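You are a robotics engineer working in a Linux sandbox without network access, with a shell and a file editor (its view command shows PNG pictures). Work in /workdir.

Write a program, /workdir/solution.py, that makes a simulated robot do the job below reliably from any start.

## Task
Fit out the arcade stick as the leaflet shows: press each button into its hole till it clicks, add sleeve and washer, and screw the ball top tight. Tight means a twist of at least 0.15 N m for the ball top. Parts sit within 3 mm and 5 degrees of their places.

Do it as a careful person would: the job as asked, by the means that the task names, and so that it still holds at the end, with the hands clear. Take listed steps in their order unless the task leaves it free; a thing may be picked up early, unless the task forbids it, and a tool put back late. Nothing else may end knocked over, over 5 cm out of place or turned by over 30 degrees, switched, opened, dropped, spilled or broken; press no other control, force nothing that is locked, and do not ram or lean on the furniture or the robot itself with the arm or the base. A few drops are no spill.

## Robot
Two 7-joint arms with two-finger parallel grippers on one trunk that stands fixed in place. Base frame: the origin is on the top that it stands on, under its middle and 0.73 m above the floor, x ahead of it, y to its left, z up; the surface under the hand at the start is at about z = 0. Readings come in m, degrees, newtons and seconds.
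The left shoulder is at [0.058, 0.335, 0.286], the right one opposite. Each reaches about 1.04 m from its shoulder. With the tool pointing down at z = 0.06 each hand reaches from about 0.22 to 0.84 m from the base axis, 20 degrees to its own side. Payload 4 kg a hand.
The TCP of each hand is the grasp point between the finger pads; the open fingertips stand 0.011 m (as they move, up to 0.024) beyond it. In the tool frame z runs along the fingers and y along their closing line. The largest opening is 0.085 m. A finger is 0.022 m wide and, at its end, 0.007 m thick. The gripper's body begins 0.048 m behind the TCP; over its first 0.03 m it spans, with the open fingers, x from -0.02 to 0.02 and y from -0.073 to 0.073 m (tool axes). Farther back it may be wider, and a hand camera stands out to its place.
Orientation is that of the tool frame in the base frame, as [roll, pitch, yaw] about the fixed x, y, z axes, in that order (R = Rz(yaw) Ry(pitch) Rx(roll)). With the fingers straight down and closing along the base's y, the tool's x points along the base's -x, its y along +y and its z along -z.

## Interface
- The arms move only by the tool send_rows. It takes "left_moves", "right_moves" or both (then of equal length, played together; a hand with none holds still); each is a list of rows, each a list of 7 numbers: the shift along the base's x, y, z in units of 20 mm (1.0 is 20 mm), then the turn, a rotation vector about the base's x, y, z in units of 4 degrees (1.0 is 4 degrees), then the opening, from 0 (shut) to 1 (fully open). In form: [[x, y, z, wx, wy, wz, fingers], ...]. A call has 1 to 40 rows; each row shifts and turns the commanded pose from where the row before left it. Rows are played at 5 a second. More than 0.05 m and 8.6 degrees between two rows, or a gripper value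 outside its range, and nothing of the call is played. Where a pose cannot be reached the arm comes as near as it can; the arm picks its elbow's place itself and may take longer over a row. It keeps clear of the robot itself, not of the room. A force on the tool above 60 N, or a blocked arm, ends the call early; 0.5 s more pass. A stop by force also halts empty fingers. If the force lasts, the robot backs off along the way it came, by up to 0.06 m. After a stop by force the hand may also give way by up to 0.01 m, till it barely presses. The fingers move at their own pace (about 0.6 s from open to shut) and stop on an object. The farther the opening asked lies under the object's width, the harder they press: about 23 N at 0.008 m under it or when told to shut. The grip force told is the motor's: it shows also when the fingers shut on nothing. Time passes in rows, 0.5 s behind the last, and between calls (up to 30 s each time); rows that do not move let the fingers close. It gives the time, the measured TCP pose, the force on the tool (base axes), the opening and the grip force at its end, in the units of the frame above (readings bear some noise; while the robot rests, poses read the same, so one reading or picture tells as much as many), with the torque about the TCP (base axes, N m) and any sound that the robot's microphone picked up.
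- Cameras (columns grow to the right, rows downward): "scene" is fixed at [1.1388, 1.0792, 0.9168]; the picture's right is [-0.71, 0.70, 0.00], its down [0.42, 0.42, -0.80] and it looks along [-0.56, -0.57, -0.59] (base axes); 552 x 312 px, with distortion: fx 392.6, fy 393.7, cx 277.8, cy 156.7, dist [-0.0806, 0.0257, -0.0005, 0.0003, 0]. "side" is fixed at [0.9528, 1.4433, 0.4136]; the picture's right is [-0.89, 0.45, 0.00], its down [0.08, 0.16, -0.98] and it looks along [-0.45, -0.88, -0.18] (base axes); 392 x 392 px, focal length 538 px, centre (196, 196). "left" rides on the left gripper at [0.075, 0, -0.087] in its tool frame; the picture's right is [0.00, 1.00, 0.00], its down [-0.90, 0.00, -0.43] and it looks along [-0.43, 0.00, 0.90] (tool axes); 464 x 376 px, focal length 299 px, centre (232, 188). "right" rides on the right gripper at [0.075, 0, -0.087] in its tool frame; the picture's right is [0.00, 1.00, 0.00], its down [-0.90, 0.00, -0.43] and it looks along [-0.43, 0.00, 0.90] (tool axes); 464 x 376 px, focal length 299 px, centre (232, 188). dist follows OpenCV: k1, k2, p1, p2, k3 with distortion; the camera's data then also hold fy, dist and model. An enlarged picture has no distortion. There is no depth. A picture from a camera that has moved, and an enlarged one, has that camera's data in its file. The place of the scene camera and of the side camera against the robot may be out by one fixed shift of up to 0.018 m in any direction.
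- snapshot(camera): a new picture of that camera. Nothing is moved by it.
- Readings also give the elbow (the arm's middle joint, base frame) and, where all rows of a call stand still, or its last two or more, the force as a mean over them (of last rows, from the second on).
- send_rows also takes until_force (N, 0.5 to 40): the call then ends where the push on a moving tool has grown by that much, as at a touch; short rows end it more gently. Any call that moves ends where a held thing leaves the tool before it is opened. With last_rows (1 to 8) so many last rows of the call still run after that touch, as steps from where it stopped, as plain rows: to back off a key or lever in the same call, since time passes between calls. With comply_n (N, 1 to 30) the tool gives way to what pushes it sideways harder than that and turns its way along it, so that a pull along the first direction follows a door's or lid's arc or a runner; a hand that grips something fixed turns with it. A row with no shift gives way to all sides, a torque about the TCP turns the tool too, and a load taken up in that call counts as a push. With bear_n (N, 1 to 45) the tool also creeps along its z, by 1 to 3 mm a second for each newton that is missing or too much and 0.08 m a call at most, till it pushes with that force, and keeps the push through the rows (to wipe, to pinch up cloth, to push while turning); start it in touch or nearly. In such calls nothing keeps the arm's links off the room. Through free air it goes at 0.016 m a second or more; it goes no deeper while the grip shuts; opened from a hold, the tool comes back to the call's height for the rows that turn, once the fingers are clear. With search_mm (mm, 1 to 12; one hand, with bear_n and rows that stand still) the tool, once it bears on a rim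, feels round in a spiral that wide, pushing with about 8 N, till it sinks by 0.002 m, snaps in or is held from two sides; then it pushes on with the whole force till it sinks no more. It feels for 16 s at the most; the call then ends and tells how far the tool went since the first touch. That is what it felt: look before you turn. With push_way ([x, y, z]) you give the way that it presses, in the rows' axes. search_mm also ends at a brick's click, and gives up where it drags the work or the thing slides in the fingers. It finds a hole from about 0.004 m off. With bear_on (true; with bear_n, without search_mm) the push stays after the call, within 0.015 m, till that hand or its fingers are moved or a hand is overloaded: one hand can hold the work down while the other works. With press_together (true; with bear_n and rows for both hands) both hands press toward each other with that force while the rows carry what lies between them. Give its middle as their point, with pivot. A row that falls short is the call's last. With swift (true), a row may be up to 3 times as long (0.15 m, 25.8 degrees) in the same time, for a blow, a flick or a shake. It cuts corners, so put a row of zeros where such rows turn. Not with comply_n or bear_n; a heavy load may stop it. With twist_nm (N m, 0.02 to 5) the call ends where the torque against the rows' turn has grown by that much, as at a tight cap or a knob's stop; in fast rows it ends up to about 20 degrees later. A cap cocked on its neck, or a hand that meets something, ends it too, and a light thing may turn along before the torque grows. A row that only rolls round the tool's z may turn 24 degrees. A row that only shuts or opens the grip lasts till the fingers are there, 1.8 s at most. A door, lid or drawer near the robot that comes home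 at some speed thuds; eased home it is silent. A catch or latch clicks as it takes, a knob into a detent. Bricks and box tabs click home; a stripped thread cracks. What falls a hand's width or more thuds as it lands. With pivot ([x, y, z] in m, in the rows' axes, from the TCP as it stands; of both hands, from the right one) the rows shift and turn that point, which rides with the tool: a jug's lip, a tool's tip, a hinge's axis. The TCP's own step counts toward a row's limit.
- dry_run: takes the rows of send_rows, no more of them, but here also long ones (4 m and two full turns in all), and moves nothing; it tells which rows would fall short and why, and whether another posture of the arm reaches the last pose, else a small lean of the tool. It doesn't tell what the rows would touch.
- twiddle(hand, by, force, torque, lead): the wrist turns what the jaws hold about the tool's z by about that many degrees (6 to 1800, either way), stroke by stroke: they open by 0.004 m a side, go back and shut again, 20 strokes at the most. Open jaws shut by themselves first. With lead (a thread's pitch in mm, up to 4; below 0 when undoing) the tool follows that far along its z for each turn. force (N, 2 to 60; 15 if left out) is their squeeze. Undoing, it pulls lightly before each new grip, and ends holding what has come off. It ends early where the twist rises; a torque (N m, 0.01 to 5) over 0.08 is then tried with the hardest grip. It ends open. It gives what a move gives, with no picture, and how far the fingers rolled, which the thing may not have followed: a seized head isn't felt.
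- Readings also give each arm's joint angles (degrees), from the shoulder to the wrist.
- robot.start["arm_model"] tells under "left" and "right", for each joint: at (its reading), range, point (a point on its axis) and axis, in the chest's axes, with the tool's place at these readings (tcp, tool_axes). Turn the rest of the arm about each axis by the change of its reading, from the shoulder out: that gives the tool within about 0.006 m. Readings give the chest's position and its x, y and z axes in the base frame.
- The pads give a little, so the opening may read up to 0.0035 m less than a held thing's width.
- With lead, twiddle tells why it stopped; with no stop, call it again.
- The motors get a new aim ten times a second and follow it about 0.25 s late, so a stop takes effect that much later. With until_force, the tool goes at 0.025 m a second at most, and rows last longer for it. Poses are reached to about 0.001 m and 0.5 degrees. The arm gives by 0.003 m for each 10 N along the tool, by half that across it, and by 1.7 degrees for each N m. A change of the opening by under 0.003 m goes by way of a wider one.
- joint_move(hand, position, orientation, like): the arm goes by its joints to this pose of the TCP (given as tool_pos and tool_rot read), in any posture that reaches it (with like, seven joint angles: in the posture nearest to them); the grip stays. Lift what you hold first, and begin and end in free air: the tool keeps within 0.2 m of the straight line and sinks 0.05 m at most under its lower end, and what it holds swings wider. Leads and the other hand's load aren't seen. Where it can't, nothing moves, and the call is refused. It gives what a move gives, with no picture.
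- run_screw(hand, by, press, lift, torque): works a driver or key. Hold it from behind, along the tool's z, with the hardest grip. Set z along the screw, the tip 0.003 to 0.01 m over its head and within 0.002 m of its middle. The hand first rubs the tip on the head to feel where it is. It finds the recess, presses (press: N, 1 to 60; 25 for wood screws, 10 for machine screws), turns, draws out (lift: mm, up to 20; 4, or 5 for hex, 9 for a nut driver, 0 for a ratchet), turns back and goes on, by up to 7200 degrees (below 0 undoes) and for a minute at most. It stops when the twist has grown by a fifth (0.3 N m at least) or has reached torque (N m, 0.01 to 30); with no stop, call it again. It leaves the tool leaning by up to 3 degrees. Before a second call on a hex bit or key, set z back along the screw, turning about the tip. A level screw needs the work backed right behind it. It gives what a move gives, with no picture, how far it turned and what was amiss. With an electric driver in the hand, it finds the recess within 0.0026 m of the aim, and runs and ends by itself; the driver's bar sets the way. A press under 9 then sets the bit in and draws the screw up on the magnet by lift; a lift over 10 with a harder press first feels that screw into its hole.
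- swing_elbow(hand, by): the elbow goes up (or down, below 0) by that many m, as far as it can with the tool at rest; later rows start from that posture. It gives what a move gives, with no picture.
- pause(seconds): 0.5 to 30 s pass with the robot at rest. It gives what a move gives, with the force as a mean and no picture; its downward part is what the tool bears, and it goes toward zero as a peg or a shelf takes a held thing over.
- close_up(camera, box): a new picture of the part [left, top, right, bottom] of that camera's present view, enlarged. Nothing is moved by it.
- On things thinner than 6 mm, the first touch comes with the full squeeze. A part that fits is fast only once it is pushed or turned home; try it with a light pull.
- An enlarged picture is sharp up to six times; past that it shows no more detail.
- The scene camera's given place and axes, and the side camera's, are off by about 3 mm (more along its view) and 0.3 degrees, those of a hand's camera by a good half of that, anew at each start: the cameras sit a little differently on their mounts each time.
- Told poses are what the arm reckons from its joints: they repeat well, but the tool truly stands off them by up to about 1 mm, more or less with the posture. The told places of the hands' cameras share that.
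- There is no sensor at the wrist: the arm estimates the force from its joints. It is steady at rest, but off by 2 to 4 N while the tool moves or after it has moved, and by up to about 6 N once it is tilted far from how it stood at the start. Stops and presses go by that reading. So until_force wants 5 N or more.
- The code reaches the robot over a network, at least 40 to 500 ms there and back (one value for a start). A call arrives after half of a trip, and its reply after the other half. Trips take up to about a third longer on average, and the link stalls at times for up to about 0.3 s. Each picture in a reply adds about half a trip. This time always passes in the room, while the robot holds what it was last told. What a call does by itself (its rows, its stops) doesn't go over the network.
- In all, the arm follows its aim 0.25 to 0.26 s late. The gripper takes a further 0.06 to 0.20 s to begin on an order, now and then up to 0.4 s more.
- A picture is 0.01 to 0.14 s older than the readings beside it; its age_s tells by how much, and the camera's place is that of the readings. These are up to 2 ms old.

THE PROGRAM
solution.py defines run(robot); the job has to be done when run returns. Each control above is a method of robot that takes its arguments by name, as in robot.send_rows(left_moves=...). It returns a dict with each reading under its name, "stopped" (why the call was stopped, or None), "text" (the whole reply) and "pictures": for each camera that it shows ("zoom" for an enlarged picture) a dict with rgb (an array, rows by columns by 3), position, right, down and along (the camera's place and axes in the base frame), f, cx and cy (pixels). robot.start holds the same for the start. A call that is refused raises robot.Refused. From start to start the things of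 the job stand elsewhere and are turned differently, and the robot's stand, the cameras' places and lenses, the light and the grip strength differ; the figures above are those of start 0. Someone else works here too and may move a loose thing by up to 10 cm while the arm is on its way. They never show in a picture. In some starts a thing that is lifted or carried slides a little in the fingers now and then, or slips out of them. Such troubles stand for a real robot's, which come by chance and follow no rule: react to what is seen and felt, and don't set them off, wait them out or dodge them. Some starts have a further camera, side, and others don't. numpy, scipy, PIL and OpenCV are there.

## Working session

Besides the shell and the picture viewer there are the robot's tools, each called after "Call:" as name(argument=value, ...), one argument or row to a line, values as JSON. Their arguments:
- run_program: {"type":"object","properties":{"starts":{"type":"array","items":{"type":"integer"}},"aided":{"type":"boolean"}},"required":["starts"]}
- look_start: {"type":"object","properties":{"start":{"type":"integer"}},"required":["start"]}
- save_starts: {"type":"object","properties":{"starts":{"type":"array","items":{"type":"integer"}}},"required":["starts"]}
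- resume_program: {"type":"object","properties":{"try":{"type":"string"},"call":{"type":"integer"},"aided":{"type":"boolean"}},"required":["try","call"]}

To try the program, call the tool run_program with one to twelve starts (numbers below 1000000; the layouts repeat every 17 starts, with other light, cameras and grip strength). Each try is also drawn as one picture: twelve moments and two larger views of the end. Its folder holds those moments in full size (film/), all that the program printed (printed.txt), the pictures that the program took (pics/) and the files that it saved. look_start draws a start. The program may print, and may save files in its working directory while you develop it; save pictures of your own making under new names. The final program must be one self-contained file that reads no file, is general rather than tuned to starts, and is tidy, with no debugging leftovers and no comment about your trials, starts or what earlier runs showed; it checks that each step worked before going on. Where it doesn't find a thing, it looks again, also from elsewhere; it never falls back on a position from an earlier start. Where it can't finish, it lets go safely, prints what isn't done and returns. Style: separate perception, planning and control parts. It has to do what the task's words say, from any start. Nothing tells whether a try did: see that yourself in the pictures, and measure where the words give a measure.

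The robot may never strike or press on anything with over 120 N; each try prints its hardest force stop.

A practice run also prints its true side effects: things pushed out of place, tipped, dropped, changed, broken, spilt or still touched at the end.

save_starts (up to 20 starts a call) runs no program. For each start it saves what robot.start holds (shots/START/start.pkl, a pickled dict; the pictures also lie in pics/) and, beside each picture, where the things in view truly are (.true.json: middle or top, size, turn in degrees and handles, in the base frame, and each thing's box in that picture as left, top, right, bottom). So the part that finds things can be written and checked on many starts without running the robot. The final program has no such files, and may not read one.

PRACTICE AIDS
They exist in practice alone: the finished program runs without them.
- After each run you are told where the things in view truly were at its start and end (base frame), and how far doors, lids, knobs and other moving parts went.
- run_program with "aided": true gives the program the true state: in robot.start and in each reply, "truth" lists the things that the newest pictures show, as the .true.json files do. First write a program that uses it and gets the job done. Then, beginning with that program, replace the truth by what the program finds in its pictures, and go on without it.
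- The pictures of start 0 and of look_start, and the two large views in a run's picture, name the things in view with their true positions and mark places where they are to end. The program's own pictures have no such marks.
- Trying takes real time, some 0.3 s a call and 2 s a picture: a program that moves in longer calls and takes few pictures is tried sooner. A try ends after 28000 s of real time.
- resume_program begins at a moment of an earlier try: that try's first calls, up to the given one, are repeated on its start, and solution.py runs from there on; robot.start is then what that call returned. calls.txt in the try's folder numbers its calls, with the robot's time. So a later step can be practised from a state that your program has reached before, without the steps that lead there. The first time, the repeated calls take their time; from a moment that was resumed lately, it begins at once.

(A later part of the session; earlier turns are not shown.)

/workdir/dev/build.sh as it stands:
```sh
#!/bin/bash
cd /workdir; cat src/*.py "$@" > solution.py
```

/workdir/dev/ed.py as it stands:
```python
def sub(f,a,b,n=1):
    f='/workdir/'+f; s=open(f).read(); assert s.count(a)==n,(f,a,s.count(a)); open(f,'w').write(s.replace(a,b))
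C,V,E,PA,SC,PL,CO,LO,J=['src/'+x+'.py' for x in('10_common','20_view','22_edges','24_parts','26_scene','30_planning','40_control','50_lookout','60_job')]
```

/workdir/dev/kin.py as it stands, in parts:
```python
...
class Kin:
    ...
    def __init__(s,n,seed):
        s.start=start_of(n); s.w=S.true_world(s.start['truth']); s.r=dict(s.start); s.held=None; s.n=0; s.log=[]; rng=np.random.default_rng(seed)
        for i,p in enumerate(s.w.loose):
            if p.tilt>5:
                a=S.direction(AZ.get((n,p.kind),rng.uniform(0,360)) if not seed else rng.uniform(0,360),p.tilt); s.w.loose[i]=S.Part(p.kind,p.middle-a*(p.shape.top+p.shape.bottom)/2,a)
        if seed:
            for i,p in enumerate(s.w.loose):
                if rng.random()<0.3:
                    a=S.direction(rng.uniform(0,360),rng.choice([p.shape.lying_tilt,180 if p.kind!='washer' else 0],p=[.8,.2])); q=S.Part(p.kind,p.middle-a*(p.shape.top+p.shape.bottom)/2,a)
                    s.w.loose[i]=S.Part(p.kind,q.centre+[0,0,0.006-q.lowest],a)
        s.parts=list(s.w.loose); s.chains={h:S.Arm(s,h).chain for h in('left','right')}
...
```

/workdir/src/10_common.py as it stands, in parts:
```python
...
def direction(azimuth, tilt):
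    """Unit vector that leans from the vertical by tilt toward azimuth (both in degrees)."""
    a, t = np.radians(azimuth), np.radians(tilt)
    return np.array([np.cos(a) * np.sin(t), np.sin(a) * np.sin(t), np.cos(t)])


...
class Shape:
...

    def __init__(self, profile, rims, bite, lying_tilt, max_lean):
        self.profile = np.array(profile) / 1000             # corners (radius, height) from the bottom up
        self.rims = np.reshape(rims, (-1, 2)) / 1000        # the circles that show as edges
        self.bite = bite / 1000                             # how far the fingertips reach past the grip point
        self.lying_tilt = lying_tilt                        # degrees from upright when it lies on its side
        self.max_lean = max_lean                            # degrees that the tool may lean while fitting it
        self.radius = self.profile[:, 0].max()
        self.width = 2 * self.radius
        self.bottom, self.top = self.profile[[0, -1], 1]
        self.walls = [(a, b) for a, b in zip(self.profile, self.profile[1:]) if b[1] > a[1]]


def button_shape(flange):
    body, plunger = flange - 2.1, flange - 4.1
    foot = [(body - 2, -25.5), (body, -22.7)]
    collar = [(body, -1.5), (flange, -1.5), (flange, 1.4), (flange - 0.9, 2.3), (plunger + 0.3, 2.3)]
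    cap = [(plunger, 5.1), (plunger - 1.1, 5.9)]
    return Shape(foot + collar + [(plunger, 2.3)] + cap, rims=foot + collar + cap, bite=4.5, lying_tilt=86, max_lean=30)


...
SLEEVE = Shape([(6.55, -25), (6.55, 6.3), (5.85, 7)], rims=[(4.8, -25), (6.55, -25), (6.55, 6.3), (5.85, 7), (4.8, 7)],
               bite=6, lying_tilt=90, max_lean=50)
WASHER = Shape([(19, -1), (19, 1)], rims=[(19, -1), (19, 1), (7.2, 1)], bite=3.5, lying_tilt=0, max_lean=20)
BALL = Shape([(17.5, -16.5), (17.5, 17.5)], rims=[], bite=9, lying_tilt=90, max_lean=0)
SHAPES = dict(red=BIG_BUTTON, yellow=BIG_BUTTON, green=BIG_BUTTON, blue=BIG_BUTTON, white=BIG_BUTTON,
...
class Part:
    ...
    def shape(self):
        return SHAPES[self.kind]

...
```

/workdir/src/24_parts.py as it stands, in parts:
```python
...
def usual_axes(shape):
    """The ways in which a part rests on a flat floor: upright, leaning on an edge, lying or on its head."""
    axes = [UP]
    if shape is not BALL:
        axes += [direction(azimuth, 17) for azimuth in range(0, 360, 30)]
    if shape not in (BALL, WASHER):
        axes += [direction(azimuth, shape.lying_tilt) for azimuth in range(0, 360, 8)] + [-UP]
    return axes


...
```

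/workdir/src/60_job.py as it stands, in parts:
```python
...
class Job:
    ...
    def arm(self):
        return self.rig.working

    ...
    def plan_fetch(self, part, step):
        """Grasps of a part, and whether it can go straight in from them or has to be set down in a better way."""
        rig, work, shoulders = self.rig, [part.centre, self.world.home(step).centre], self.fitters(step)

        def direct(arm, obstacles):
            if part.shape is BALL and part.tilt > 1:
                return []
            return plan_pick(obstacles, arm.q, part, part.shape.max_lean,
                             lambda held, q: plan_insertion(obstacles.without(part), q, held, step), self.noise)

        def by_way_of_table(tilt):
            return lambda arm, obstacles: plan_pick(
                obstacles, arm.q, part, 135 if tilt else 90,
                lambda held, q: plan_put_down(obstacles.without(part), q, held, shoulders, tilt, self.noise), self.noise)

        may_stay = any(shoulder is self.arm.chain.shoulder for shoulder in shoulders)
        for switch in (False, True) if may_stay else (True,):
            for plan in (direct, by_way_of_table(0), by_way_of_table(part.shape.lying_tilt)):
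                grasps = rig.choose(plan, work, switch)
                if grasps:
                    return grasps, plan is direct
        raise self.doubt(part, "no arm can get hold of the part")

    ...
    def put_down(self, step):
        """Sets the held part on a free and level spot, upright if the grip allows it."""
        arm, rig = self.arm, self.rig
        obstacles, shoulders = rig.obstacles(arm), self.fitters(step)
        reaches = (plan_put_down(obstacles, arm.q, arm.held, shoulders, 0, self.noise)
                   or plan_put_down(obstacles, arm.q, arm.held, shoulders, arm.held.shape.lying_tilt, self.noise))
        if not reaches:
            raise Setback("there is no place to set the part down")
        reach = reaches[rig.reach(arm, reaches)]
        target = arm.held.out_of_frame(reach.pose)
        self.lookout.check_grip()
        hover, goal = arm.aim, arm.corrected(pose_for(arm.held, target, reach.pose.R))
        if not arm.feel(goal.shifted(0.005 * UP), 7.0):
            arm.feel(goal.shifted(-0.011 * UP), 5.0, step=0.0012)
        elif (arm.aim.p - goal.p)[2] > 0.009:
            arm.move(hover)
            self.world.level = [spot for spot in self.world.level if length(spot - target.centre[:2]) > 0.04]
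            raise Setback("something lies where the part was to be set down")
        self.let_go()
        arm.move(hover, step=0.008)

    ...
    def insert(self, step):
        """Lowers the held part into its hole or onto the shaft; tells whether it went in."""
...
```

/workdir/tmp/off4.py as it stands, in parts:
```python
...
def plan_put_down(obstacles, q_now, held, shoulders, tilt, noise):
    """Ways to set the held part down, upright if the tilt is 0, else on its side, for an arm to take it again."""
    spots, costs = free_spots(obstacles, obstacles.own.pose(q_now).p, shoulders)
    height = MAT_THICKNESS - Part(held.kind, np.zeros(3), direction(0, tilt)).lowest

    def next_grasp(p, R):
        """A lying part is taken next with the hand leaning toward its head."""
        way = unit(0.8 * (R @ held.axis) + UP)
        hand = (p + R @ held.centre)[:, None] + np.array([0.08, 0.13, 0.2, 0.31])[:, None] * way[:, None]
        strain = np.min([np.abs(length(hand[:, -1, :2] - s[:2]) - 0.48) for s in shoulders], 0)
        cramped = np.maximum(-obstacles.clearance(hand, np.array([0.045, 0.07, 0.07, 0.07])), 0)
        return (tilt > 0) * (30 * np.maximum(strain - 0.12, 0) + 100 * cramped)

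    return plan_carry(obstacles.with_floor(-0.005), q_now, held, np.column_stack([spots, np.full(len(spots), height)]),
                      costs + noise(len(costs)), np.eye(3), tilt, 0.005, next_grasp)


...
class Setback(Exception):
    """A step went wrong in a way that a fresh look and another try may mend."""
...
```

```bash
cd /workdir && cat src/26_scene.py; cat dev/hooks.py dev/dbg.py dev/skip.py dev/ed.py dev/lg
```

```text
def table_grid(low, high, cell):
    x, y = np.meshgrid(np.arange(low[0], high[0], cell), np.arange(low[1], high[1], cell), indexing="ij")
    return np.stack([x, y, np.zeros_like(x)], -1)


def place_pattern(evidence, grid, points, weights, yaws):
    """Tries a pattern of weighted points all over a grid at these yaws (degrees).

    evidence(points) gives what the pictures show at points in space. Returns (score, pose) for each yaw.
    """
    cell = grid[1, 0, 0] - grid[0, 0, 0]
    margin = int(length(points[:, :2]).max() / cell) + 2
    heights, layer = np.unique(points[:, 2].round(4), return_inverse=True)
    layers = [np.pad(evidence(grid + z * UP).astype(np.float32), margin) for z in heights]
    rows, columns = grid.shape[:2]
    found = []
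    for yaw in yaws:
        R = turn(np.radians(yaw) * UP)
        score = np.zeros((rows, columns), np.float32)
        for k, (i, j), weight in zip(layer, np.rint((points @ R.T)[:, :2] / cell).astype(int) + margin, weights):
            cv2.scaleAdd(layers[k][i:i + rows, j:j + columns], float(weight), score, score)
        found.append((score.max() / np.abs(weights).sum(), Pose(grid.reshape(-1, 3)[score.argmax()], R)))
    return sorted(found, key=lambda pair: -pair[0])


def contrast(view, fine, coarse, full):
    """Brightness against the surroundings, from -1 to 1; a ratio of exp(full) counts in full."""
    grey = np.log(view.rgb.min(2) + 10)
    return np.clip((cv2.GaussianBlur(grey, (0, 0), fine) - cv2.GaussianBlur(grey, (0, 0), coarse)) / full, -1, 1)


def leaflet_pattern(across, up):
    """Points on the leaflet, in its frame, so many mm apart, and how much brighter than the mean it is there."""
    u, v = (x.ravel() for x in np.meshgrid(np.arange(10, 420, across), np.arange(12, 260, up)))
    dark = sum(darkness * ((u > left) & (u < right) & (v > low) & (v < high))
               for left, right, low, high, darkness in LEAFLET_DRAWINGS)
    return (np.outer(u - 210, [1, 0, 0]) + np.outer(v, unit(LEAFLET_TOP))) / 1000, dark.mean() - dark


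def find_leaflet(views):
    """The leaflet's rough frame, from its dark drawings on white, or None."""
    images = [contrast(view, 1.5, 14, 0.25) for view in views]

    def evidence(where):
        return sum(view.read(image, where) for view, image in zip(views, images))

    found = place_pattern(evidence, table_grid((-0.1, -0.7), (1.1, 1.0), 0.008), *leaflet_pattern(16, 18),
                          range(-180, 1, 3))
    score, pose = found[0]
    rival = next(s for s, other in found if angle_between(other.R[:, 0], pose.R[:, 0]) > 25)
    return pose if score > 0.25 and score > 1.25 * rival else None


def refine_leaflet(view, frame):
    """The leaflet's frame near a rough one, from a closer picture."""
    points, weights = leaflet_pattern(9, 9)
    pixel = view.pixel_width(frame.p)
    image = contrast(view, 0.003 / pixel, 0.04 / pixel, 0.4)
    for reach, twist in ((0.045, 0.12), (0.008, 0.03)):
        shifts = table_grid((-reach, -reach), (1.01 * reach, 1.01 * reach), reach / 8).reshape(-1, 3)
        turns = spin(UP, np.linspace(-twist, twist, 7)) @ frame.R
        scores = np.array([view.read(image, frame.p + shifts[:, None] + points @ R.T) @ weights for R in turns])
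        i, j = np.unravel_index(scores.argmax(), scores.shape)
        frame = Pose(frame.p + shifts[j], turns[i])
    return frame


def ring_points(spacing):
    """Points and tangents on the printed rings, in the case's frame, but not where two rings meet."""
    points, tangents = (np.concatenate(x) for x in zip(*(circle(np.r_[x, y, 0], UP, r, spacing) for x, y, r in RINGS)))
    apart = np.abs(length(points[:, None, :2] - RINGS[:, :2]) - RINGS[:, 2])
    keep = np.sort(apart, 1)[:, 1] > 0.003
    return points[keep], tangents[keep]


def guess_case(view):
    """Rough frames of the case, from the white lines on its dark panel; the best first."""
    rings = ring_points(0.008)[0]
    rim = np.concatenate([np.linspace(a, b, 16) for a, b in (((-1, -1), (1, -1)), ((1, -1), (1, 1)),
                                                              ((1, 1), (-1, 1)), ((-1, 1), (-1, -1)))])
    flat = np.concatenate([rings[:, :2], rim * (CASE_HALF - 0.002), rim * (CASE_HALF - 0.009),
                           np.repeat(RINGS[2:, :2], 3, 0) + np.tile([[0.008, 0], [-0.004, 0.007], [-0.004, -0.007]], (8, 1))])
    weights = np.r_[np.ones(len(rings) + len(rim)), -np.ones(len(rim)), np.full(24, -2.0)]
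    image = contrast(view, 1.5, 6, 0.3)
    below = view.on_plane(view.centre, PANEL_HEIGHT * UP)
    found = place_pattern(lambda where: view.read(image, where), table_grid(below - 0.36, below + 0.36, 0.003),
                          np.column_stack([flat, np.full(len(flat), PANEL_HEIGHT)]), weights, range(0, 360, 3))
    rival = next(pair for pair in found if angle_between(pair[1].R[:, 0], found[0][1].R[:, 0]) > 20)
    return [(score, pose.shifted(PANEL_HEIGHT * UP)) for score, pose in (found[0], rival)]


def ring_misses(view, case, width, covers):
    """How far the white rings lie from where the case's frame puts them; covers are parts that may hide them."""
    points, tangents = ring_points(0.002)
    points, tangents = case.to_world(points), tangents @ case.R.T
    seen = view.sees(points, 0.003)
    for part in covers:
        seen &= ~behind_part(points, view.eye, part, -0.0006)
    offsets = np.linspace(-width - 0.001, width + 0.001, 29)
    normals, pixels = across_edges(view, points[seen], tangents[seen], offsets)
    pixel = view.pixel_width(case.p)
    lines = sample(contrast(view, max(0.7, 0.0003 / pixel), max(2.0, 0.0012 / pixel), 2.0), pixels)
    return (points[seen], normals, *nearest_peaks(lines, offsets, 0.02))


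# How far a fit may move the case (shift and turn) and the camera on its mount (shift and turn).
FINDING = np.array([0.01, 0.01, 0.003, 0.03, 0.03, 0.1] + [1e-7] * 6)
TRACKING = np.array([0.004, 0.004, 0.0006, 0.003, 0.003, 0.01] + [1e-7] * 6)
CALIBRATING = np.r_[FINDING[:6], [0.002] * 3, [0.004] * 3]


def fit_case(views, case, mount, prior, covers=(), widths=(4, 3, 2, 1, 0.6)):
    """Moves the case, and the camera's mount if the prior lets it, till the rings lie on those in the pictures.

    Returns the case's frame, the mount and the share of the rings that was found.
    """
    drift = np.zeros(12)
    for width in np.array(widths) / 1000:
        rows = []
        for view in views:
            view.remount(mount)
            points, normals, misses, trust = ring_misses(view, case, width, covers)
            rows.append(np.column_stack([normals, np.cross(points - case.p, normals), -normals @ view.axes.T,
                                         np.cross(points - view.eye, normals) @ view.axes.T, misses, trust]))
        rows = np.concatenate(rows)
        if len(rows) < (16 if prior is TRACKING else 100):
            return case, mount, 0.0
        step = robust_step(rows[:, :12], rows[:, 12], rows[:, 13], width / 4, prior, drift)
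        drift += step
        case, mount = Pose(case.p + step[:3], turn(step[3:6]) @ case.R), mount + step[6:]
    return case, mount, np.mean(rows[:, 13] * (np.abs(rows[:, 12] - rows[:, :12] @ step) < 0.0004))


def find_case(view, mount):
    """The case's frame, if the picture shows its panel, else None."""
    for score, guess in guess_case(view):
        if score > 0.38:
            case, _, share = fit_case([view], guess, mount, FINDING)
            if share > 0.45:
                return case
    return None


def map_table(view):
    """Spots on the table that are covered by cloth, and spots around which it is plain, hence bare and level."""
    below = view.on_plane(view.centre, np.zeros(3))
    grid = table_grid(below - 0.3, below + 0.3, 0.004) + MAT_THICKNESS * UP
    seen = view.sees(grid, 0.006) & (view.depth(grid) < 0.6)
    rgb = sample(cv2.GaussianBlur(view.rgb, (0, 0), 1.0), view.project(grid))
    cloth = ndimage.binary_opening((hue_map(rgb, *CLOTH_HUE) > 0.5) & seen, iterations=6)
    slope = length(np.concatenate(colour_slopes(rgb, 0.5), 2))
    plain = ndimage.binary_erosion(seen & (slope < 0.06) & ~ndimage.binary_dilation(cloth, iterations=8),
                                   np.ones((11, 11)))
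    return [list(grid[::5, ::5][mask[::5, ::5], :2]) for mask in (cloth, plain)]


# ---------------------------------------------------------------- dev hooks
import pickle, time as _time
np.set_printoptions(precision=4, suppress=True, linewidth=200)
NAMES = {'small start button':'start','shaft sleeve':'sleeve','dust washer':'washer','ball top':'ball'}
def true_parts(truth):
    out=[]
    for t in truth:
        k = NAMES.get(t['name'], t['name'].split()[0] if 'push button' in t['name'] else None)
        if k: out.append((k,np.array(t['centre']),t['yaw'],t['tilt']))
    return out
def true_world(truth):
    w=World()
    for t in truth:
        if t['name']=='arcade stick case': w.case=Pose(np.r_[t['centre'][:2],PANEL_HEIGHT],turn([0,0,np.radians(t['yaw'])]))
        if t['name']=='project mat':
            R=turn([0,0,np.radians(t['yaw'])]); w.leaflet=Pose(np.r_[t['centre'][:2],0]+R@[0,0.176,0],R)
        if 't-shirt' in t['name']: w.cloth=np.array(t['corners'])[:,:2]
    if w.leaflet is None:
        t=[t for t in truth if t['name']=='dust washer'][0]; R=turn([0,0,np.radians(t['yaw'])])
        w.leaflet=Pose(np.r_[t['centre'][:2],0]+R@[-0.118,0.176-0.08,0],R)
    for k,c,yaw,tilt in true_parts(truth):
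        s=SHAPES[k]; a=direction(yaw,tilt); w.loose.append(Part(k,c-a*(s.top+s.bottom)/2,a))
    return w
class Spy:
    def __init__(s,robot):
        s.r=robot; s.start=robot.start; s.Refused=robot.Refused; s.log=[]; s.n=0; s.last=robot.start; s.npic=0; s.t0=_time.time()
        s.f=open('calls.log','w'); s.truth=robot.start.get('truth')
    def __getattr__(s,name):
        def call(**kw):
            s.n+=1; t=_time.time()
            try: r=getattr(s.r,name)(**kw)
            except s.Refused as e:
                print(s.n,name,'REFUSED',e,{k:(np.round(v,3).tolist() if k!='hand' and 'moves' not in k and k!='camera' else '') for k,v in kw.items()},file=s.f,flush=True); raise
            if 'left_tool_pos' in r: s.last=r
            if r.get('truth'): s.truth=r['truth']
            h=kw.get('hand') or ('left' if 'left_moves' in kw else 'right' if 'right_moves' in kw else kw.get('camera'))
            txt=' / '.join(l for l in r['text'].split('\n') if not l.startswith(('t:','left_','right_','chest','left joints','right joints'))).replace('the force on the tool changed by as much as was asked; the commanded pose now lies on the row\'s line, as far along as the tool got','TOUCH')
            if 'left_tool_pos' in r and h in('left','right'):
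                print(s.n,name,h[0],'t',r['t'],r[h+'_tool_pos'],r[h+'_tool_rot'],'F',r[h+'_ft_force'],'gap',r[h+'_finger_gap'],'q',[round(x) for x in r[h+'_joint angles']],{k:v for k,v in kw.items() if k in('until_force','search_mm','by')} or '',txt,file=s.f,flush=True)
            else: print(s.n,name,h,txt[:200] if name=='dry_run' else '',file=s.f,flush=True)
            for c,p in r.get('pictures',{}).items():
                cv2.imwrite(f'p{s.n:03d}.png',np.asarray(p['rgb'])[:,:,::-1])
                s.log.append(dict(n=s.n,cam=h,zoom=c=='zoom',pic={k:v for k,v in p.items() if k!='rgb'},reading={k:v for k,v in s.last.items() if k not in('pictures','truth','text','arm_model')},truth=s.truth,note=dict(NOTE)))
            return r
        return call
    def dump(s):
        pickle.dump(dict(start={k:v for k,v in s.start.items()},pics=s.log),open('log.pkl','wb'))
NOTE={}
# ---------------------------------------------------------------- dev tracing
import builtins as _b
def _say(*a): _b.print('   #',*a,file=SPY.f,flush=True)
def _fmt(p): return p and f"{p.kind} {(p.centre*1000).round(1)} ax {p.axis.round(3)} tilt {p.tilt:.1f} sc {p.score:.2f}"
def _overlay(view,parts):
    im=np.ascontiguousarray(np.clip(255*(view.rgb[:,:,::-1]/max(np.percentile(view.rgb,99),120))**0.8,0,255).astype(np.uint8))
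    for p in parts:
        if p is None: continue
        for u,v in view.project(outline(p,view,0.0012)[0]): cv2.circle(im,(int(u*16),int(v*16)),12,(0,255,255) if p.kind!='yellow' else (255,0,0),-1,cv2.LINE_AA,4)
    cv2.imwrite(f'o{SPY.n:03d}.jpg',im)
def _truth(p):
    if p is None or not SPY.truth: return ''
    t=[t for t in true_parts(SPY.truth) if t[0]==p.kind]
    if not t: return ''
    t=min(t,key=lambda t:length(t[1]-p.middle)); return f"| err {((p.middle-t[1])*1000).round(1)} true tilt {t[3]}"
def _wrap(name,after):
    f=globals()[name]
    def g(*a,**k):
        t=_time.process_time(); r=f(*a,**k); after(r,a,_time.process_time()-t); return r
    globals()[name]=g
_wrap('identify_part',lambda r,a,t:(_say('identify',a[1],(a[2]*1000).round(),'->',_fmt(r),_truth(r)),_overlay(a[0],[r])))
_wrap('match_held',lambda r,a,t:(_say('held',_fmt(a[1]),'->',_fmt(r),_truth(r and r.out_of_frame(a[0].tool))),_overlay(a[0],[r and r.out_of_frame(a[0].tool)])))
_wrap('find_hole',lambda r,a,t:(_say('hole',r),_overlay(a[0],[a[1]])))
_wrap('fit_case',lambda r,a,t:_say('case',(r[0].p*1000).round(1),np.degrees(rotvec_of(r[0].R)).round(2),'moved',((r[0].p-a[1].p)*1000).round(1),'share %.2f'%r[2],*(('mount',(r[1][:3]*1000).round(2),np.degrees(r[1][3:]).round(2)) if len(a[0])>1 else ())))
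_wrap('plan_pick',lambda r,a,t:_say('plan_pick',_fmt(a[2]),'lean<=',a[3],'->',r and ('cost %.1f clear %.1f'%(r[0].reach.cost,r[0].reach.clearance*1000),'lean',round(angle_between(r[0].held.axis,-UP)),'low',r[0].low),'cpu %.1f'%t))
_wrap('plan_route',lambda r,a,t:(r is None or t>1) and _say('route',r and len(r),'cpu %.1f'%t))
def _method(cls,name,after=None):
    f=getattr(cls,name)
    def g(self,*a,**k):
        _say('>>',name,*[x if isinstance(x,tuple) else '' for x in a]); r=f(self,*a,**k)
        if after: after(self,r,a)
        return r
    setattr(cls,name,g)
for _n in('approach','pick','put_down','carry','leave_in_place','press','look_at_place','twist','screw','attempt','withdraw'): _method(Job,_n)
_method(Job,'insert',lambda s,r,a:_say('inserted',r,'height %.1f'%(1000*s.height())))
for _n in('search','calibrate','locate_case','inspect_ball','inspect_sleeve'): _method(Lookout,_n)
_mp=match_part
def _cp(self,step,f=Lookout.check_place):
    global match_part
    def m(view,*a):
        r=_mp(view,*a); _overlay(view,[r]); return r
    match_part=m
    try: r=f(self,step)
    finally: match_part=_mp
    _say('place',_fmt(r),'offset',r and (self.world.home(step).frame.to_local(r.centre)*1000).round(1),_truth(r)); return r
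Lookout.check_place=_cp
def print(*a,**k):
    _b.print(*a,**k)
    if 'file' not in k: _say('PRINT',*a)
_run=run
def run(robot):
    global SPY
    SPY=Spy(robot)
    try: _run(SPY)
    finally:
        SPY.dump(); _b.print('calls',SPY.n,'t',SPY.last['t'],'cpu',round(_time.process_time()))
_wrap('refine_leaflet',lambda r,a,t:_say('leaflet moved',(a[1].to_local(r.p)*1000).round(),np.degrees(rotvec_of(r.R@a[1].R.T))[2].round(1),'at',r.to_world(LEAFLET_TOP/2).round(3)))
# dev: only the stick's parts
_take=Job.take_step
def _skip(self,step):
    if step[1]!=STICK:
        self.world.fitted.append(Part(step[0],np.array([0.1,0,-0.03]),UP)); return True
    return _take(self,step)
Job.take_step=_skip
def sub(f,a,b,n=1):
    f='/workdir/'+f; s=open(f).read(); assert s.count(a)==n,(f,a,s.count(a)); open(f,'w').write(s.replace(a,b))
C,V,E,PA,SC,PL,CO,LO,J=['src/'+x+'.py' for x in('10_common','20_view','22_edges','24_parts','26_scene','30_planning','40_control','50_lookout','60_job')]
#!/bin/bash
# lg run pattern [before] [after] [occurrence]
f=/workdir/runs/$1/calls.log
n=$(grep -v "^[0-9]* \(snapshot\|close_up\)" $f | grep -n -- "$2" | sed -n "${5:-1}p" | cut -d: -f1)
python3 - "$f" $n ${3:-10} ${4:-10} <<'P'
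import sys,re
f,n,b,a=sys.argv[1],*map(int,sys.argv[2:]); out=[]; last=''
for l in open(f):
    l=l.rstrip()
    if re.match(r'\d+ (snapshot|close_up)',l): last=l.split()[0]; continue
    l=re.sub(r' q \[.*?\]','',l); l=re.sub(r' +',' ',l).replace('send_rows','rows').replace('joint_move','jm').replace("'until_force': ",'uf')
    out.append(((last+l) if re.match(r' # (ident|held|case|place|hole)',l) else l)[:230])
print('\n'.join(out[max(0,n-1-b):n+a]))
P
```

```bash
cd /workdir && python3 - <<'E'
import sys; sys.path.insert(0,'dev')
from ed import *
sub(C,"def __init__(self, profile, rims, bite, lying_tilt, max_lean):","def __init__(self, profile, rims, bite, rests, max_lean):")
sub(C,"""        self.lying_tilt = lying_tilt                        # degrees from upright when it lies on its side
""","""        self.rests = rests                                  # degrees from upright at which it stays lying
""")
sub(C,"bite=4.5, lying_tilt=86, max_lean=30)","bite=4.5, rests=(0, 86), max_lean=30)")
sub(C,"bite=6, lying_tilt=90,","bite=6, rests=(0, 90),")
sub(C,"bite=3.5, lying_tilt=0,","bite=3.5, rests=(0,),")
sub(C,"bite=9, lying_tilt=90,","bite=9, rests=(0, 65, 90),")
sub(PA,"direction(azimuth, shape.lying_tilt)","direction(azimuth, shape.rests[-1])")
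sub(J,"for plan in (direct, by_way_of_table(0), by_way_of_table(part.shape.lying_tilt)):","for plan in (direct, *map(by_way_of_table, part.shape.rests)):")
sub(J,"""        reaches = (plan_put_down(obstacles, arm.q, arm.held, shoulders, 0, self.noise)
                   or plan_put_down(obstacles, arm.q, arm.held, shoulders, arm.held.shape.lying_tilt, self.noise))
        if not reaches:
            raise Setback("there is no place to set the part down")
""","""        for tilt in arm.held.shape.rests:
            reaches = plan_put_down(obstacles, arm.q, arm.held, shoulders, tilt, self.noise)
            if reaches:
                break
        else:
            raise Setback("there is no place to set the part down")
""")
sub(J,"upright if the grip allows it.","as upright as the grip allows.")
sub(PL,"Ways to set the held part down, upright if the tilt is 0, else on its side, for an arm to take it again.","Ways to set the held part down at a tilt, so that an arm can take it again.")
sub('dev/kin.py',"p.shape.lying_tilt","p.shape.rests[-1]")
E
dev/build.sh dev/hooks.py dev/dbg.py && python3 -c "import solution" && export OMP_NUM_THREADS=1 OPENBLAS_NUM_THREADS=1; echo 7 11 | xargs -n1 -P2 timeout 280 python3 -u dev/kin.py 2>&1 | tail -20 | cut -c1-250
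```

```text
The arcade stick is fitted out.
L 11 sim 560 calls 296 cpu 35 l:start0/9 l:red0/0 l:yellow0/0 l:green0/0 l:blue0/0 l:white0/0 l:blue0/0 l:red0/0 l:yellow0/9 l:sleeve0/10 l:washer0/10 l:ball0/0
The arcade stick is fitted out.
L 7 sim 621 calls 336 cpu 42 l:start0/0 l:red0/0 l:yellow0/0 l:green0/0 l:blue0/18 l:white0/0 l:blue0/0 l:red0/0 l:yellow0/0 l:sleeve0/0 l:washer0/0 l:ball93/56 down65 l:ball65/18 down0 l:ball0/0
```

Call:
run_program(
  starts=[45,46,35,36,37,40],
  aided=true,
)

```text
start 45: the program ran to its end; ended at 1388 s after 730 calls; force stops 0; side effects: none; picture: runs/017_start45/film.png
truly, at the start (base frame, m): arcade stick case middle [0.32, 0.23, 0.05], turned -7.0 degrees; shaft sleeve middle [0.414, -0.17, 0.022], turned -45.0 degrees; dust washer middle [0.445, -0.048, 0.016], turned -90.0 degrees; small start button middle [0.468, -0.272, 0.022], turned 47.0 degrees; red push button middle [0.148, -0.199, 0.016], turned 88.0 degrees; yellow push button middle [0.522, -0.285, 0.022], turned -127.0 degrees; green push button middle [0.387, -0.26, 0.022], turned 24.0 degrees; blue push button middle [0.223, -0.055, 0.022], turned 169.0 degrees; white push button middle [0.333, -0.041, 0.022], turned 117.0 degrees; blue push button middle [0.21, -0.217, 0.022], turned 8.0 degrees; red push button middle [0.216, -0.112, 0.022], turned 30.0 degrees; yellow push button middle [0.313, -0.172, 0.022], turned 84.0 degrees; ball top middle [0.518, -0.178, 0.023], turned 113.0 degrees; orange t-shirt middle [0.436, -0.417, 0.032], its own corners (two of the hem, then the upper outer ends) [[0.44, -0.496, 0.001], [0.432, -0.424, 0.001], [0.534, -0.368, 0.001], [0.359, -0.472, 0.001]], the middle of its top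 edge [0.458, -0.333, 0.005], 20% lying open; arcade stick leaflet middle [0.637, 0.07, 0.133], turned -90.0 degrees; project mat middle [0.365, 0.07, 0.008], turned -90.0 degrees
truly, at the end (base frame, m): arcade stick case middle [0.32, 0.23, 0.05], turned -7.0 degrees; shaft sleeve middle [0.238, 0.24, 0.067], turned 115.0 degrees; dust washer middle [0.239, 0.241, 0.058], turned 175.0 degrees; small start button middle [0.295, 0.304, 0.051], turned -47.0 degrees; red push button middle [0.388, 0.21, 0.051], turned 151.0 degrees; yellow push button middle [0.357, 0.253, 0.051], turned 165.0 degrees; green push button middle [0.393, 0.249, 0.052], turned 27.0 degrees; blue push button middle [0.428, 0.238, 0.052], turned -156.0 degrees; white push button middle [0.315, 0.205, 0.05], turned -180.0 degrees; blue push button middle [0.353, 0.215, 0.05], turned 143.0 degrees; red push button middle [0.32, 0.244, 0.05], turned 91.0 degrees; yellow push button middle [0.423, 0.2, 0.051], turned -146.0 degrees; ball top middle [0.238, 0.239, 0.1], turned 47.0 degrees; orange t-shirt middle [0.436, -0.417, 0.032], its own corners (two of the hem, then the upper outer ends) [[0.44, -0.496, 0.001], [0.432, -0.424, 0.001], [0.534, -0.368, 0.001], [0.359, -0.472, 0.001]], the middle of its top edge [0.458, -0.333, 0.005], 20% lying open; wiring chart middle [0.389, -0.92, 0.133], turned -90.0 degrees
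Step 1 (start): the part slipped out of the fingers.
Step 1 (start): the part is not in its place.
Step 3 (yellow): the part slipped out of the fingers.
Step 12 (ball): the part slipped out of the fingers.
The arcade stick is fitted out.
calls 730 t 1387.4 cpu 110

start 46: the program ran to its end; ended at 1028 s after 572 calls; force stops 0; side effects: none; picture: runs/017_start46/film.png
truly, at the start (base frame, m): arcade stick case middle [0.294, 0.284, 0.05], turned 42.0 degrees; shaft sleeve middle [0.228, -0.105, 0.022], turned -88.0 degrees; dust washer middle [0.445, 0.052, 0.016], turned -90.0 degrees; small start button middle [0.192, -0.05, 0.016], turned 104.0 degrees; red push button middle [0.496, -0.108, 0.022], turned -74.0 degrees; yellow push button middle [0.37, -0.102, 0.022], turned -178.0 degrees; green push button middle [0.196, -0.234, 0.016], turned -120.0 degrees; blue push button middle [0.302, -0.09, 0.022], turned 80.0 degrees; white push button middle [0.219, 0.009, 0.022], turned -82.0 degrees; blue push button middle [0.422, -0.126, 0.022], turned -24.0 degrees; red push button middle [0.136, -0.113, 0.016], turned -110.0 degrees; yellow push button middle [0.477, -0.162, 0.022], turned -80.0 degrees; ball top middle [0.401, -0.008, 0.023], turned 27.0 degrees; project mat middle [0.365, 0.17, 0.008], turned -90.0 degrees; arcade stick leaflet middle [0.645, 0.161, 0.133], turned -90.0 degrees; orange t-shirt middle [0.436, -0.317, 0.032], its own corners (two of the hem, then the upper outer ends) [[0.44, -0.396, 0.001], [0.432, -0.324, 0.001], [0.534, -0.268, 0.001], [0.359, -0.372, 0.001]], the middle of its top edge [0.458, -0.233, 0.005], 20% lying open
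truly, at the end (base frame, m): arcade stick case middle [0.293, 0.285, 0.05], turned 42.0 degrees; shaft sleeve middle [0.232, 0.23, 0.067], turned -167.0 degrees; dust washer middle [0.232, 0.23, 0.058], turned 18.0 degrees; small start button middle [0.221, 0.314, 0.048], turned 87.0 degrees; red push button middle [0.353, 0.323, 0.052], turned -27.0 degrees; yellow push button middle [0.3, 0.328, 0.05], turned -89.0 degrees; green push button middle [0.327, 0.352, 0.051], turned -51.0 degrees; blue push button middle [0.358, 0.371, 0.051], turned 138.0 degrees; white push button middle [0.308, 0.265, 0.051], turned -7.0 degrees; blue push button middle [0.326, 0.299, 0.051], turned 147.0 degrees; red push button middle [0.282, 0.294, 0.05], turned 36.0 degrees; yellow push button middle [0.384, 0.342, 0.052], turned -106.0 degrees; ball top middle [0.23, 0.231, 0.099], turned 17.0 degrees; project mat middle [0.365, 0.17, 0.008], turned -90.0 degrees; orange t-shirt middle [0.436, -0.317, 0.032], its own corners (two of the hem, then the upper outer ends) [[0.44, -0.396, 0.001], [0.432, -0.324, 0.001], [0.534, -0.268, 0.001], [0.359, -0.372, 0.001]], the middle of its top edge [0.458, -0.233, 0.005], 20% lying open
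Step 3 (yellow): the fingers did not close on the part.
Step 9 (yellow): the part slipped out of the fingers.
The arcade stick is fitted out.
calls 572 t 1028.3 cpu 94

start 35: the program ran to its end; ended at 1039 s after 556 calls; force stops 0; side effects: none; picture: runs/017_start35/film.png
truly, at the start (base frame, m): arcade stick case middle [0.31, 0.466, 0.05], turned 55.0 degrees; shaft sleeve middle [0.544, 0.074, 0.006], turned -90.0 degrees; dust washer middle [0.445, 0.252, 0.016], turned -90.0 degrees; small start button middle [0.278, 0.139, 0.022], turned 110.0 degrees; red push button middle [0.193, 0.202, 0.019], turned 66.0 degrees; yellow push button middle [0.52, 0.031, 0.022], turned -93.0 degrees; green push button middle [0.465, 0.056, 0.022], turned -112.0 degrees; blue push button middle [0.055, 0.153, 0.016], turned 141.0 degrees; white push button middle [0.398, 0.188, 0.022], turned -112.0 degrees; blue push button middle [0.361, 0.254, 0.022], turned -134.0 degrees; red push button middle [0.345, 0.197, 0.022], turned 8.0 degrees; yellow push button middle [0.231, 0.15, 0.022], turned -179.0 degrees; ball top middle [0.499, 0.178, 0.023], turned -131.0 degrees; arcade stick leaflet middle [0.642, 0.381, 0.133], turned -90.0 degrees; project mat middle [0.365, 0.37, 0.008], turned -90.0 degrees; orange t-shirt middle [0.436, -0.117, 0.032], its own corners (two of the hem, then the upper outer ends) [[0.44, -0.196, 0.001], [0.432, -0.124, 0.001], [0.534, -0.068, 0.001], [0.359, -0.172, 0.001]], the middle of its top edge [0.458, -0.033, 0.005], 20% lying open
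truly, at the end (base frame, m): arcade stick case middle [0.309, 0.466, 0.05], turned 54.0 degrees; shaft sleeve middle [0.261, 0.4, 0.067], turned 28.0 degrees; dust washer middle [0.26, 0.4, 0.058], turned -126.0 degrees; small start button middle [0.232, 0.479, 0.048], turned 169.0 degrees; red push button middle [0.358, 0.517, 0.052], turned 153.0 degrees; yellow push button middle [0.384, 0.543, 0.052], turned -174.0 degrees; green push button middle [0.327, 0.54, 0.051], turned -59.0 degrees; blue push button middle [0.338, 0.488, 0.051], turned -28.0 degrees; white push button middle [0.328, 0.45, 0.051], turned -88.0 degrees; blue push button middle [0.353, 0.565, 0.051], turned -35.0 degrees; red push button middle [0.296, 0.473, 0.05], turned 50.0 degrees; yellow push button middle [0.306, 0.51, 0.05], turned -78.0 degrees; ball top middle [0.26, 0.4, 0.099], turned 98.0 degrees; orange t-shirt middle [0.436, -0.117, 0.032], its own corners (two of the hem, then the upper outer ends) [[0.44, -0.196, 0.001], [0.432, -0.124, 0.001], [0.534, -0.068, 0.001], [0.359, -0.172, 0.001]], the middle of its top edge [0.458, -0.033, 0.005], 20% lying open
Step 1 (start): the fingers did not close on the part.
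The arcade stick is fitted out.
calls 556 t 1038.7 cpu 76

start 36: the program ran to its end; ended at 965 s after 517 calls; force stops 0; side effects: none; picture: runs/017_start36/film.png
truly, at the start (base frame, m): arcade stick case middle [0.548, 0.412, 0.05], turned -118.0 degrees; shaft sleeve middle [0.216, 0.259, 0.022], turned -67.0 degrees; dust washer middle [0.422, 0.146, 0.016], turned -135.0 degrees; small start button middle [0.368, 0.196, 0.022], turned 164.0 degrees; red push button middle [0.255, 0.11, 0.022], turned -37.0 degrees; yellow push button middle [0.455, 0.093, 0.022], turned 139.0 degrees; green push button middle [0.189, 0.177, 0.022], turned 144.0 degrees; blue push button middle [0.295, 0.357, 0.022], turned -88.0 degrees; white push button middle [0.397, 0.049, 0.022], turned 137.0 degrees; blue push button middle [0.351, 0.096, 0.022], turned -74.0 degrees; red push button middle [0.243, 0.008, 0.022], turned -88.0 degrees; yellow push button middle [0.154, 0.236, 0.019], turned 41.0 degrees; ball top middle [0.373, 0.298, 0.023], turned 40.0 degrees; orange t-shirt middle [0.155, -0.108, 0.032], its own corners (two of the hem, then the upper outer ends) [[0.102, -0.167, 0.001], [0.147, -0.11, 0.001], [0.259, -0.143, 0.001], [0.062, -0.092, 0.001]], the middle of its top edge [0.23, -0.065, 0.005], 20% lying open; project mat middle [0.449, 0.286, 0.008], turned -135.0 degrees
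truly, at the end (base frame, m): arcade stick case middle [0.548, 0.412, 0.05], turned -118.0 degrees; shaft sleeve middle [0.587, 0.485, 0.068], turned 63.0 degrees; dust washer middle [0.587, 0.484, 0.059], turned -105.0 degrees; small start button middle [0.626, 0.41, 0.05], turned -148.0 degrees; red push button middle [0.561, 0.408, 0.05], turned 41.0 degrees; yellow push button middle [0.483, 0.327, 0.05], turned -98.0 degrees; green push button middle [0.54, 0.337, 0.05], turned -103.0 degrees; blue push button middle [0.518, 0.308, 0.05], turned -119.0 degrees; white push button middle [0.527, 0.426, 0.05], turned -128.0 degrees; blue push button middle [0.522, 0.387, 0.05], turned 26.0 degrees; red push button middle [0.506, 0.356, 0.05], turned -1.0 degrees; yellow push button middle [0.557, 0.369, 0.05], turned 5.0 degrees; ball top middle [0.586, 0.485, 0.101], turned 122.0 degrees; orange t-shirt middle [0.155, -0.108, 0.032], its own corners (two of the hem, then the upper outer ends) [[0.102, -0.167, 0.001], [0.147, -0.11, 0.001], [0.259, -0.143, 0.001], [0.062, -0.092, 0.001]], the middle of its top edge [0.23, -0.065, 0.005], 20% lying open; project mat middle [0.449, 0.286, 0.008], turned -135.0 degrees
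Step 11 (washer): the part is not where it was.
The arcade stick is fitted out.
calls 517 t 964.4 cpu 80

start 37: the program ran to its end; ended at 1804 s after 984 calls; force stops 0; side effects: none; picture: runs/017_start37/film.png
truly, at the start (base frame, m): arcade stick case middle [0.513, 0.343, 0.05], turned -135.0 degrees; shaft sleeve middle [0.193, 0.023, 0.016], turned -26.0 degrees; dust washer middle [0.422, 0.146, 0.016], turned -135.0 degrees; small start button middle [0.367, 0.22, 0.022], turned -62.0 degrees; red push button middle [0.252, 0.358, 0.016], turned 35.0 degrees; yellow push button middle [0.296, 0.105, 0.022], turned 91.0 degrees; green push button middle [0.228, 0.284, 0.022], turned 109.0 degrees; blue push button middle [0.256, 0.164, 0.022], turned 120.0 degrees; white push button middle [0.34, 0.37, 0.022], turned 58.0 degrees; blue push button middle [0.351, 0.025, 0.022], turned 104.0 degrees; red push button middle [0.186, 0.367, 0.016], turned 105.0 degrees; yellow push button middle [0.414, 0.057, 0.022], turned 129.0 degrees; ball top middle [0.55, 0.191, 0.023], turned 68.0 degrees; orange t-shirt middle [0.155, -0.108, 0.032], its own corners (two of the hem, then the upper outer ends) [[0.102, -0.167, 0.001], [0.147, -0.11, 0.001], [0.259, -0.143, 0.001], [0.062, -0.092, 0.001]], the middle of its top edge [0.23, -0.065, 0.005], 20% lying open; project mat middle [0.449, 0.286, 0.008], turned -135.0 degrees
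truly, at the end (base frame, m): arcade stick case middle [0.513, 0.343, 0.05], turned -135.0 degrees; shaft sleeve middle [0.193, 0.023, 0.016], turned -26.0 degrees; dust washer middle [0.422, 0.146, 0.016], turned -135.0 degrees; small start button middle [0.586, 0.317, 0.05], turned 13.0 degrees; red push button middle [0.252, 0.358, 0.016], turned 35.0 degrees; yellow push button middle [0.508, 0.299, 0.05], turned 119.0 degrees; green push button middle [0.483, 0.274, 0.05], turned -160.0 degrees; blue push button middle [0.453, 0.252, 0.05], turned 123.0 degrees; white push button middle [0.329, 0.334, 0.022], turned -8.0 degrees; blue push button middle [0.351, 0.025, 0.022], turned 104.0 degrees; red push button middle [0.524, 0.334, 0.05], turned 135.0 degrees; yellow push button middle [0.414, 0.057, 0.022], turned 129.0 degrees; ball top middle [0.55, 0.191, 0.023], turned 68.0 degrees; orange t-shirt middle [0.155, -0.108, 0.032], its own corners (two of the hem, then the upper outer ends) [[0.102, -0.167, 0.001], [0.147, -0.11, 0.001], [0.259, -0.143, 0.001], [0.062, -0.092, 0.001]], the middle of its top edge [0.23, -0.065, 0.005], 20% lying open; project mat middle [0.449, 0.286, 0.008], turned -135.0 degrees
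Step 2 (red): the fingers did not close on the part.
Step 6 (white): the part slipped out of the fingers.
Step 6 (white): no arm can get hold of the part.
Step 6 (white): no arm can get hold of the part.
Step 6 (white): the part was not found.
Step 6 (white): no arm can get hold of the part.
Step 6 (white): no arm can get hold of the part.
Step 6 (white): the part was not found.
Step 6 (white): no arm can get hold of the part.
Step 6 (white): no arm can get hold of the part.
Step 6 (white): the part was not found.
Step 6 (white): no arm can get hold of the part.
Step 6 (white): no arm can get hold of the part.
Step 6 (white): the part is not where it was.
Step 6 (white): the part was not found.
Step 6 (white): no arm can get hold of the part.
Step 6 (white): no arm can get hold of the part.
Not done: white, blue, red, yellow, sleeve, washer, ball
calls 984 t 1804.3 cpu 829

start 40: the program ran to its end; ended at 925 s after 545 calls; force stops 0; side effects: none; picture: runs/017_start40/film.png
truly, at the start (base frame, m): arcade stick case middle [0.336, 0.356, 0.05], turned 101.0 degrees; shaft sleeve middle [0.208, -0.151, 0.022], turned -57.0 degrees; dust washer middle [0.445, 0.052, 0.016], turned -90.0 degrees; small start button middle [0.408, -0.153, 0.022], turned -127.0 degrees; red push button middle [0.501, -0.057, 0.022], turned -161.0 degrees; yellow push button middle [0.507, 0.154, 0.022], turned 108.0 degrees; green push button middle [0.437, 0.135, 0.022], turned 158.0 degrees; blue push button middle [0.246, -0.22, 0.016], turned -2.0 degrees; white push button middle [0.578, -0.105, 0.016], turned -146.0 degrees; blue push button middle [0.223, 0.146, 0.022], turned 54.0 degrees; red push button middle [0.272, -0.11, 0.022],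 turned 94.0 degrees; yellow push button middle [0.211, -0.08, 0.022], turned 54.0 degrees; ball top middle [0.524, -0.183, 0.023], turned 81.0 degrees; project mat middle [0.365, 0.17, 0.008], turned -90.0 degrees; arcade stick leaflet middle [0.637, 0.17, 0.133], turned -90.0 degrees; orange t-shirt middle [0.436, -0.317, 0.032], its own corners (two of the hem, then the upper outer ends) [[0.44, -0.396, 0.001], [0.432, -0.324, 0.001], [0.534, -0.268, 0.001], [0.359, -0.372, 0.001]], the middle of its top edge [0.458, -0.233, 0.005], 20% lying open
truly, at the end (base frame, m): arcade stick case middle [0.336, 0.356, 0.05], turned 101.0 degrees; shaft sleeve middle [0.352, 0.276, 0.068], turned 50.0 degrees; dust washer middle [0.352, 0.276, 0.059], turned -24.0 degrees; small start button middle [0.274, 0.309, 0.05], turned -33.0 degrees; red push button middle [0.323, 0.351, 0.05], turned -152.0 degrees; yellow push button middle [0.332, 0.463, 0.05], turned -68.0 degrees; green push button middle [0.295, 0.419, 0.05], turned -166.0 degrees; blue push button middle [0.34, 0.391, 0.05], turned 169.0 degrees; white push button middle [0.361, 0.359, 0.05], turned -86.0 degrees; blue push button middle [0.294, 0.456, 0.05], turned 111.0 degrees; red push button middle [0.333, 0.427, 0.05], turned -133.0 degrees; yellow push button middle [0.302, 0.384, 0.05], turned 100.0 degrees; ball top middle [0.352, 0.276, 0.101], turned -10.0 degrees; orange t-shirt middle [0.435, -0.317, 0.032], its own corners (two of the hem, then the upper outer ends) [[0.44, -0.396, 0.001], [0.432, -0.324, 0.001], [0.534, -0.268, 0.001], [0.359, -0.372, 0.001]], the middle of its top edge [0.458, -0.233, 0.005], 20% lying open
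The arcade stick is fitted out.
calls 545 t 924.8 cpu 88
```

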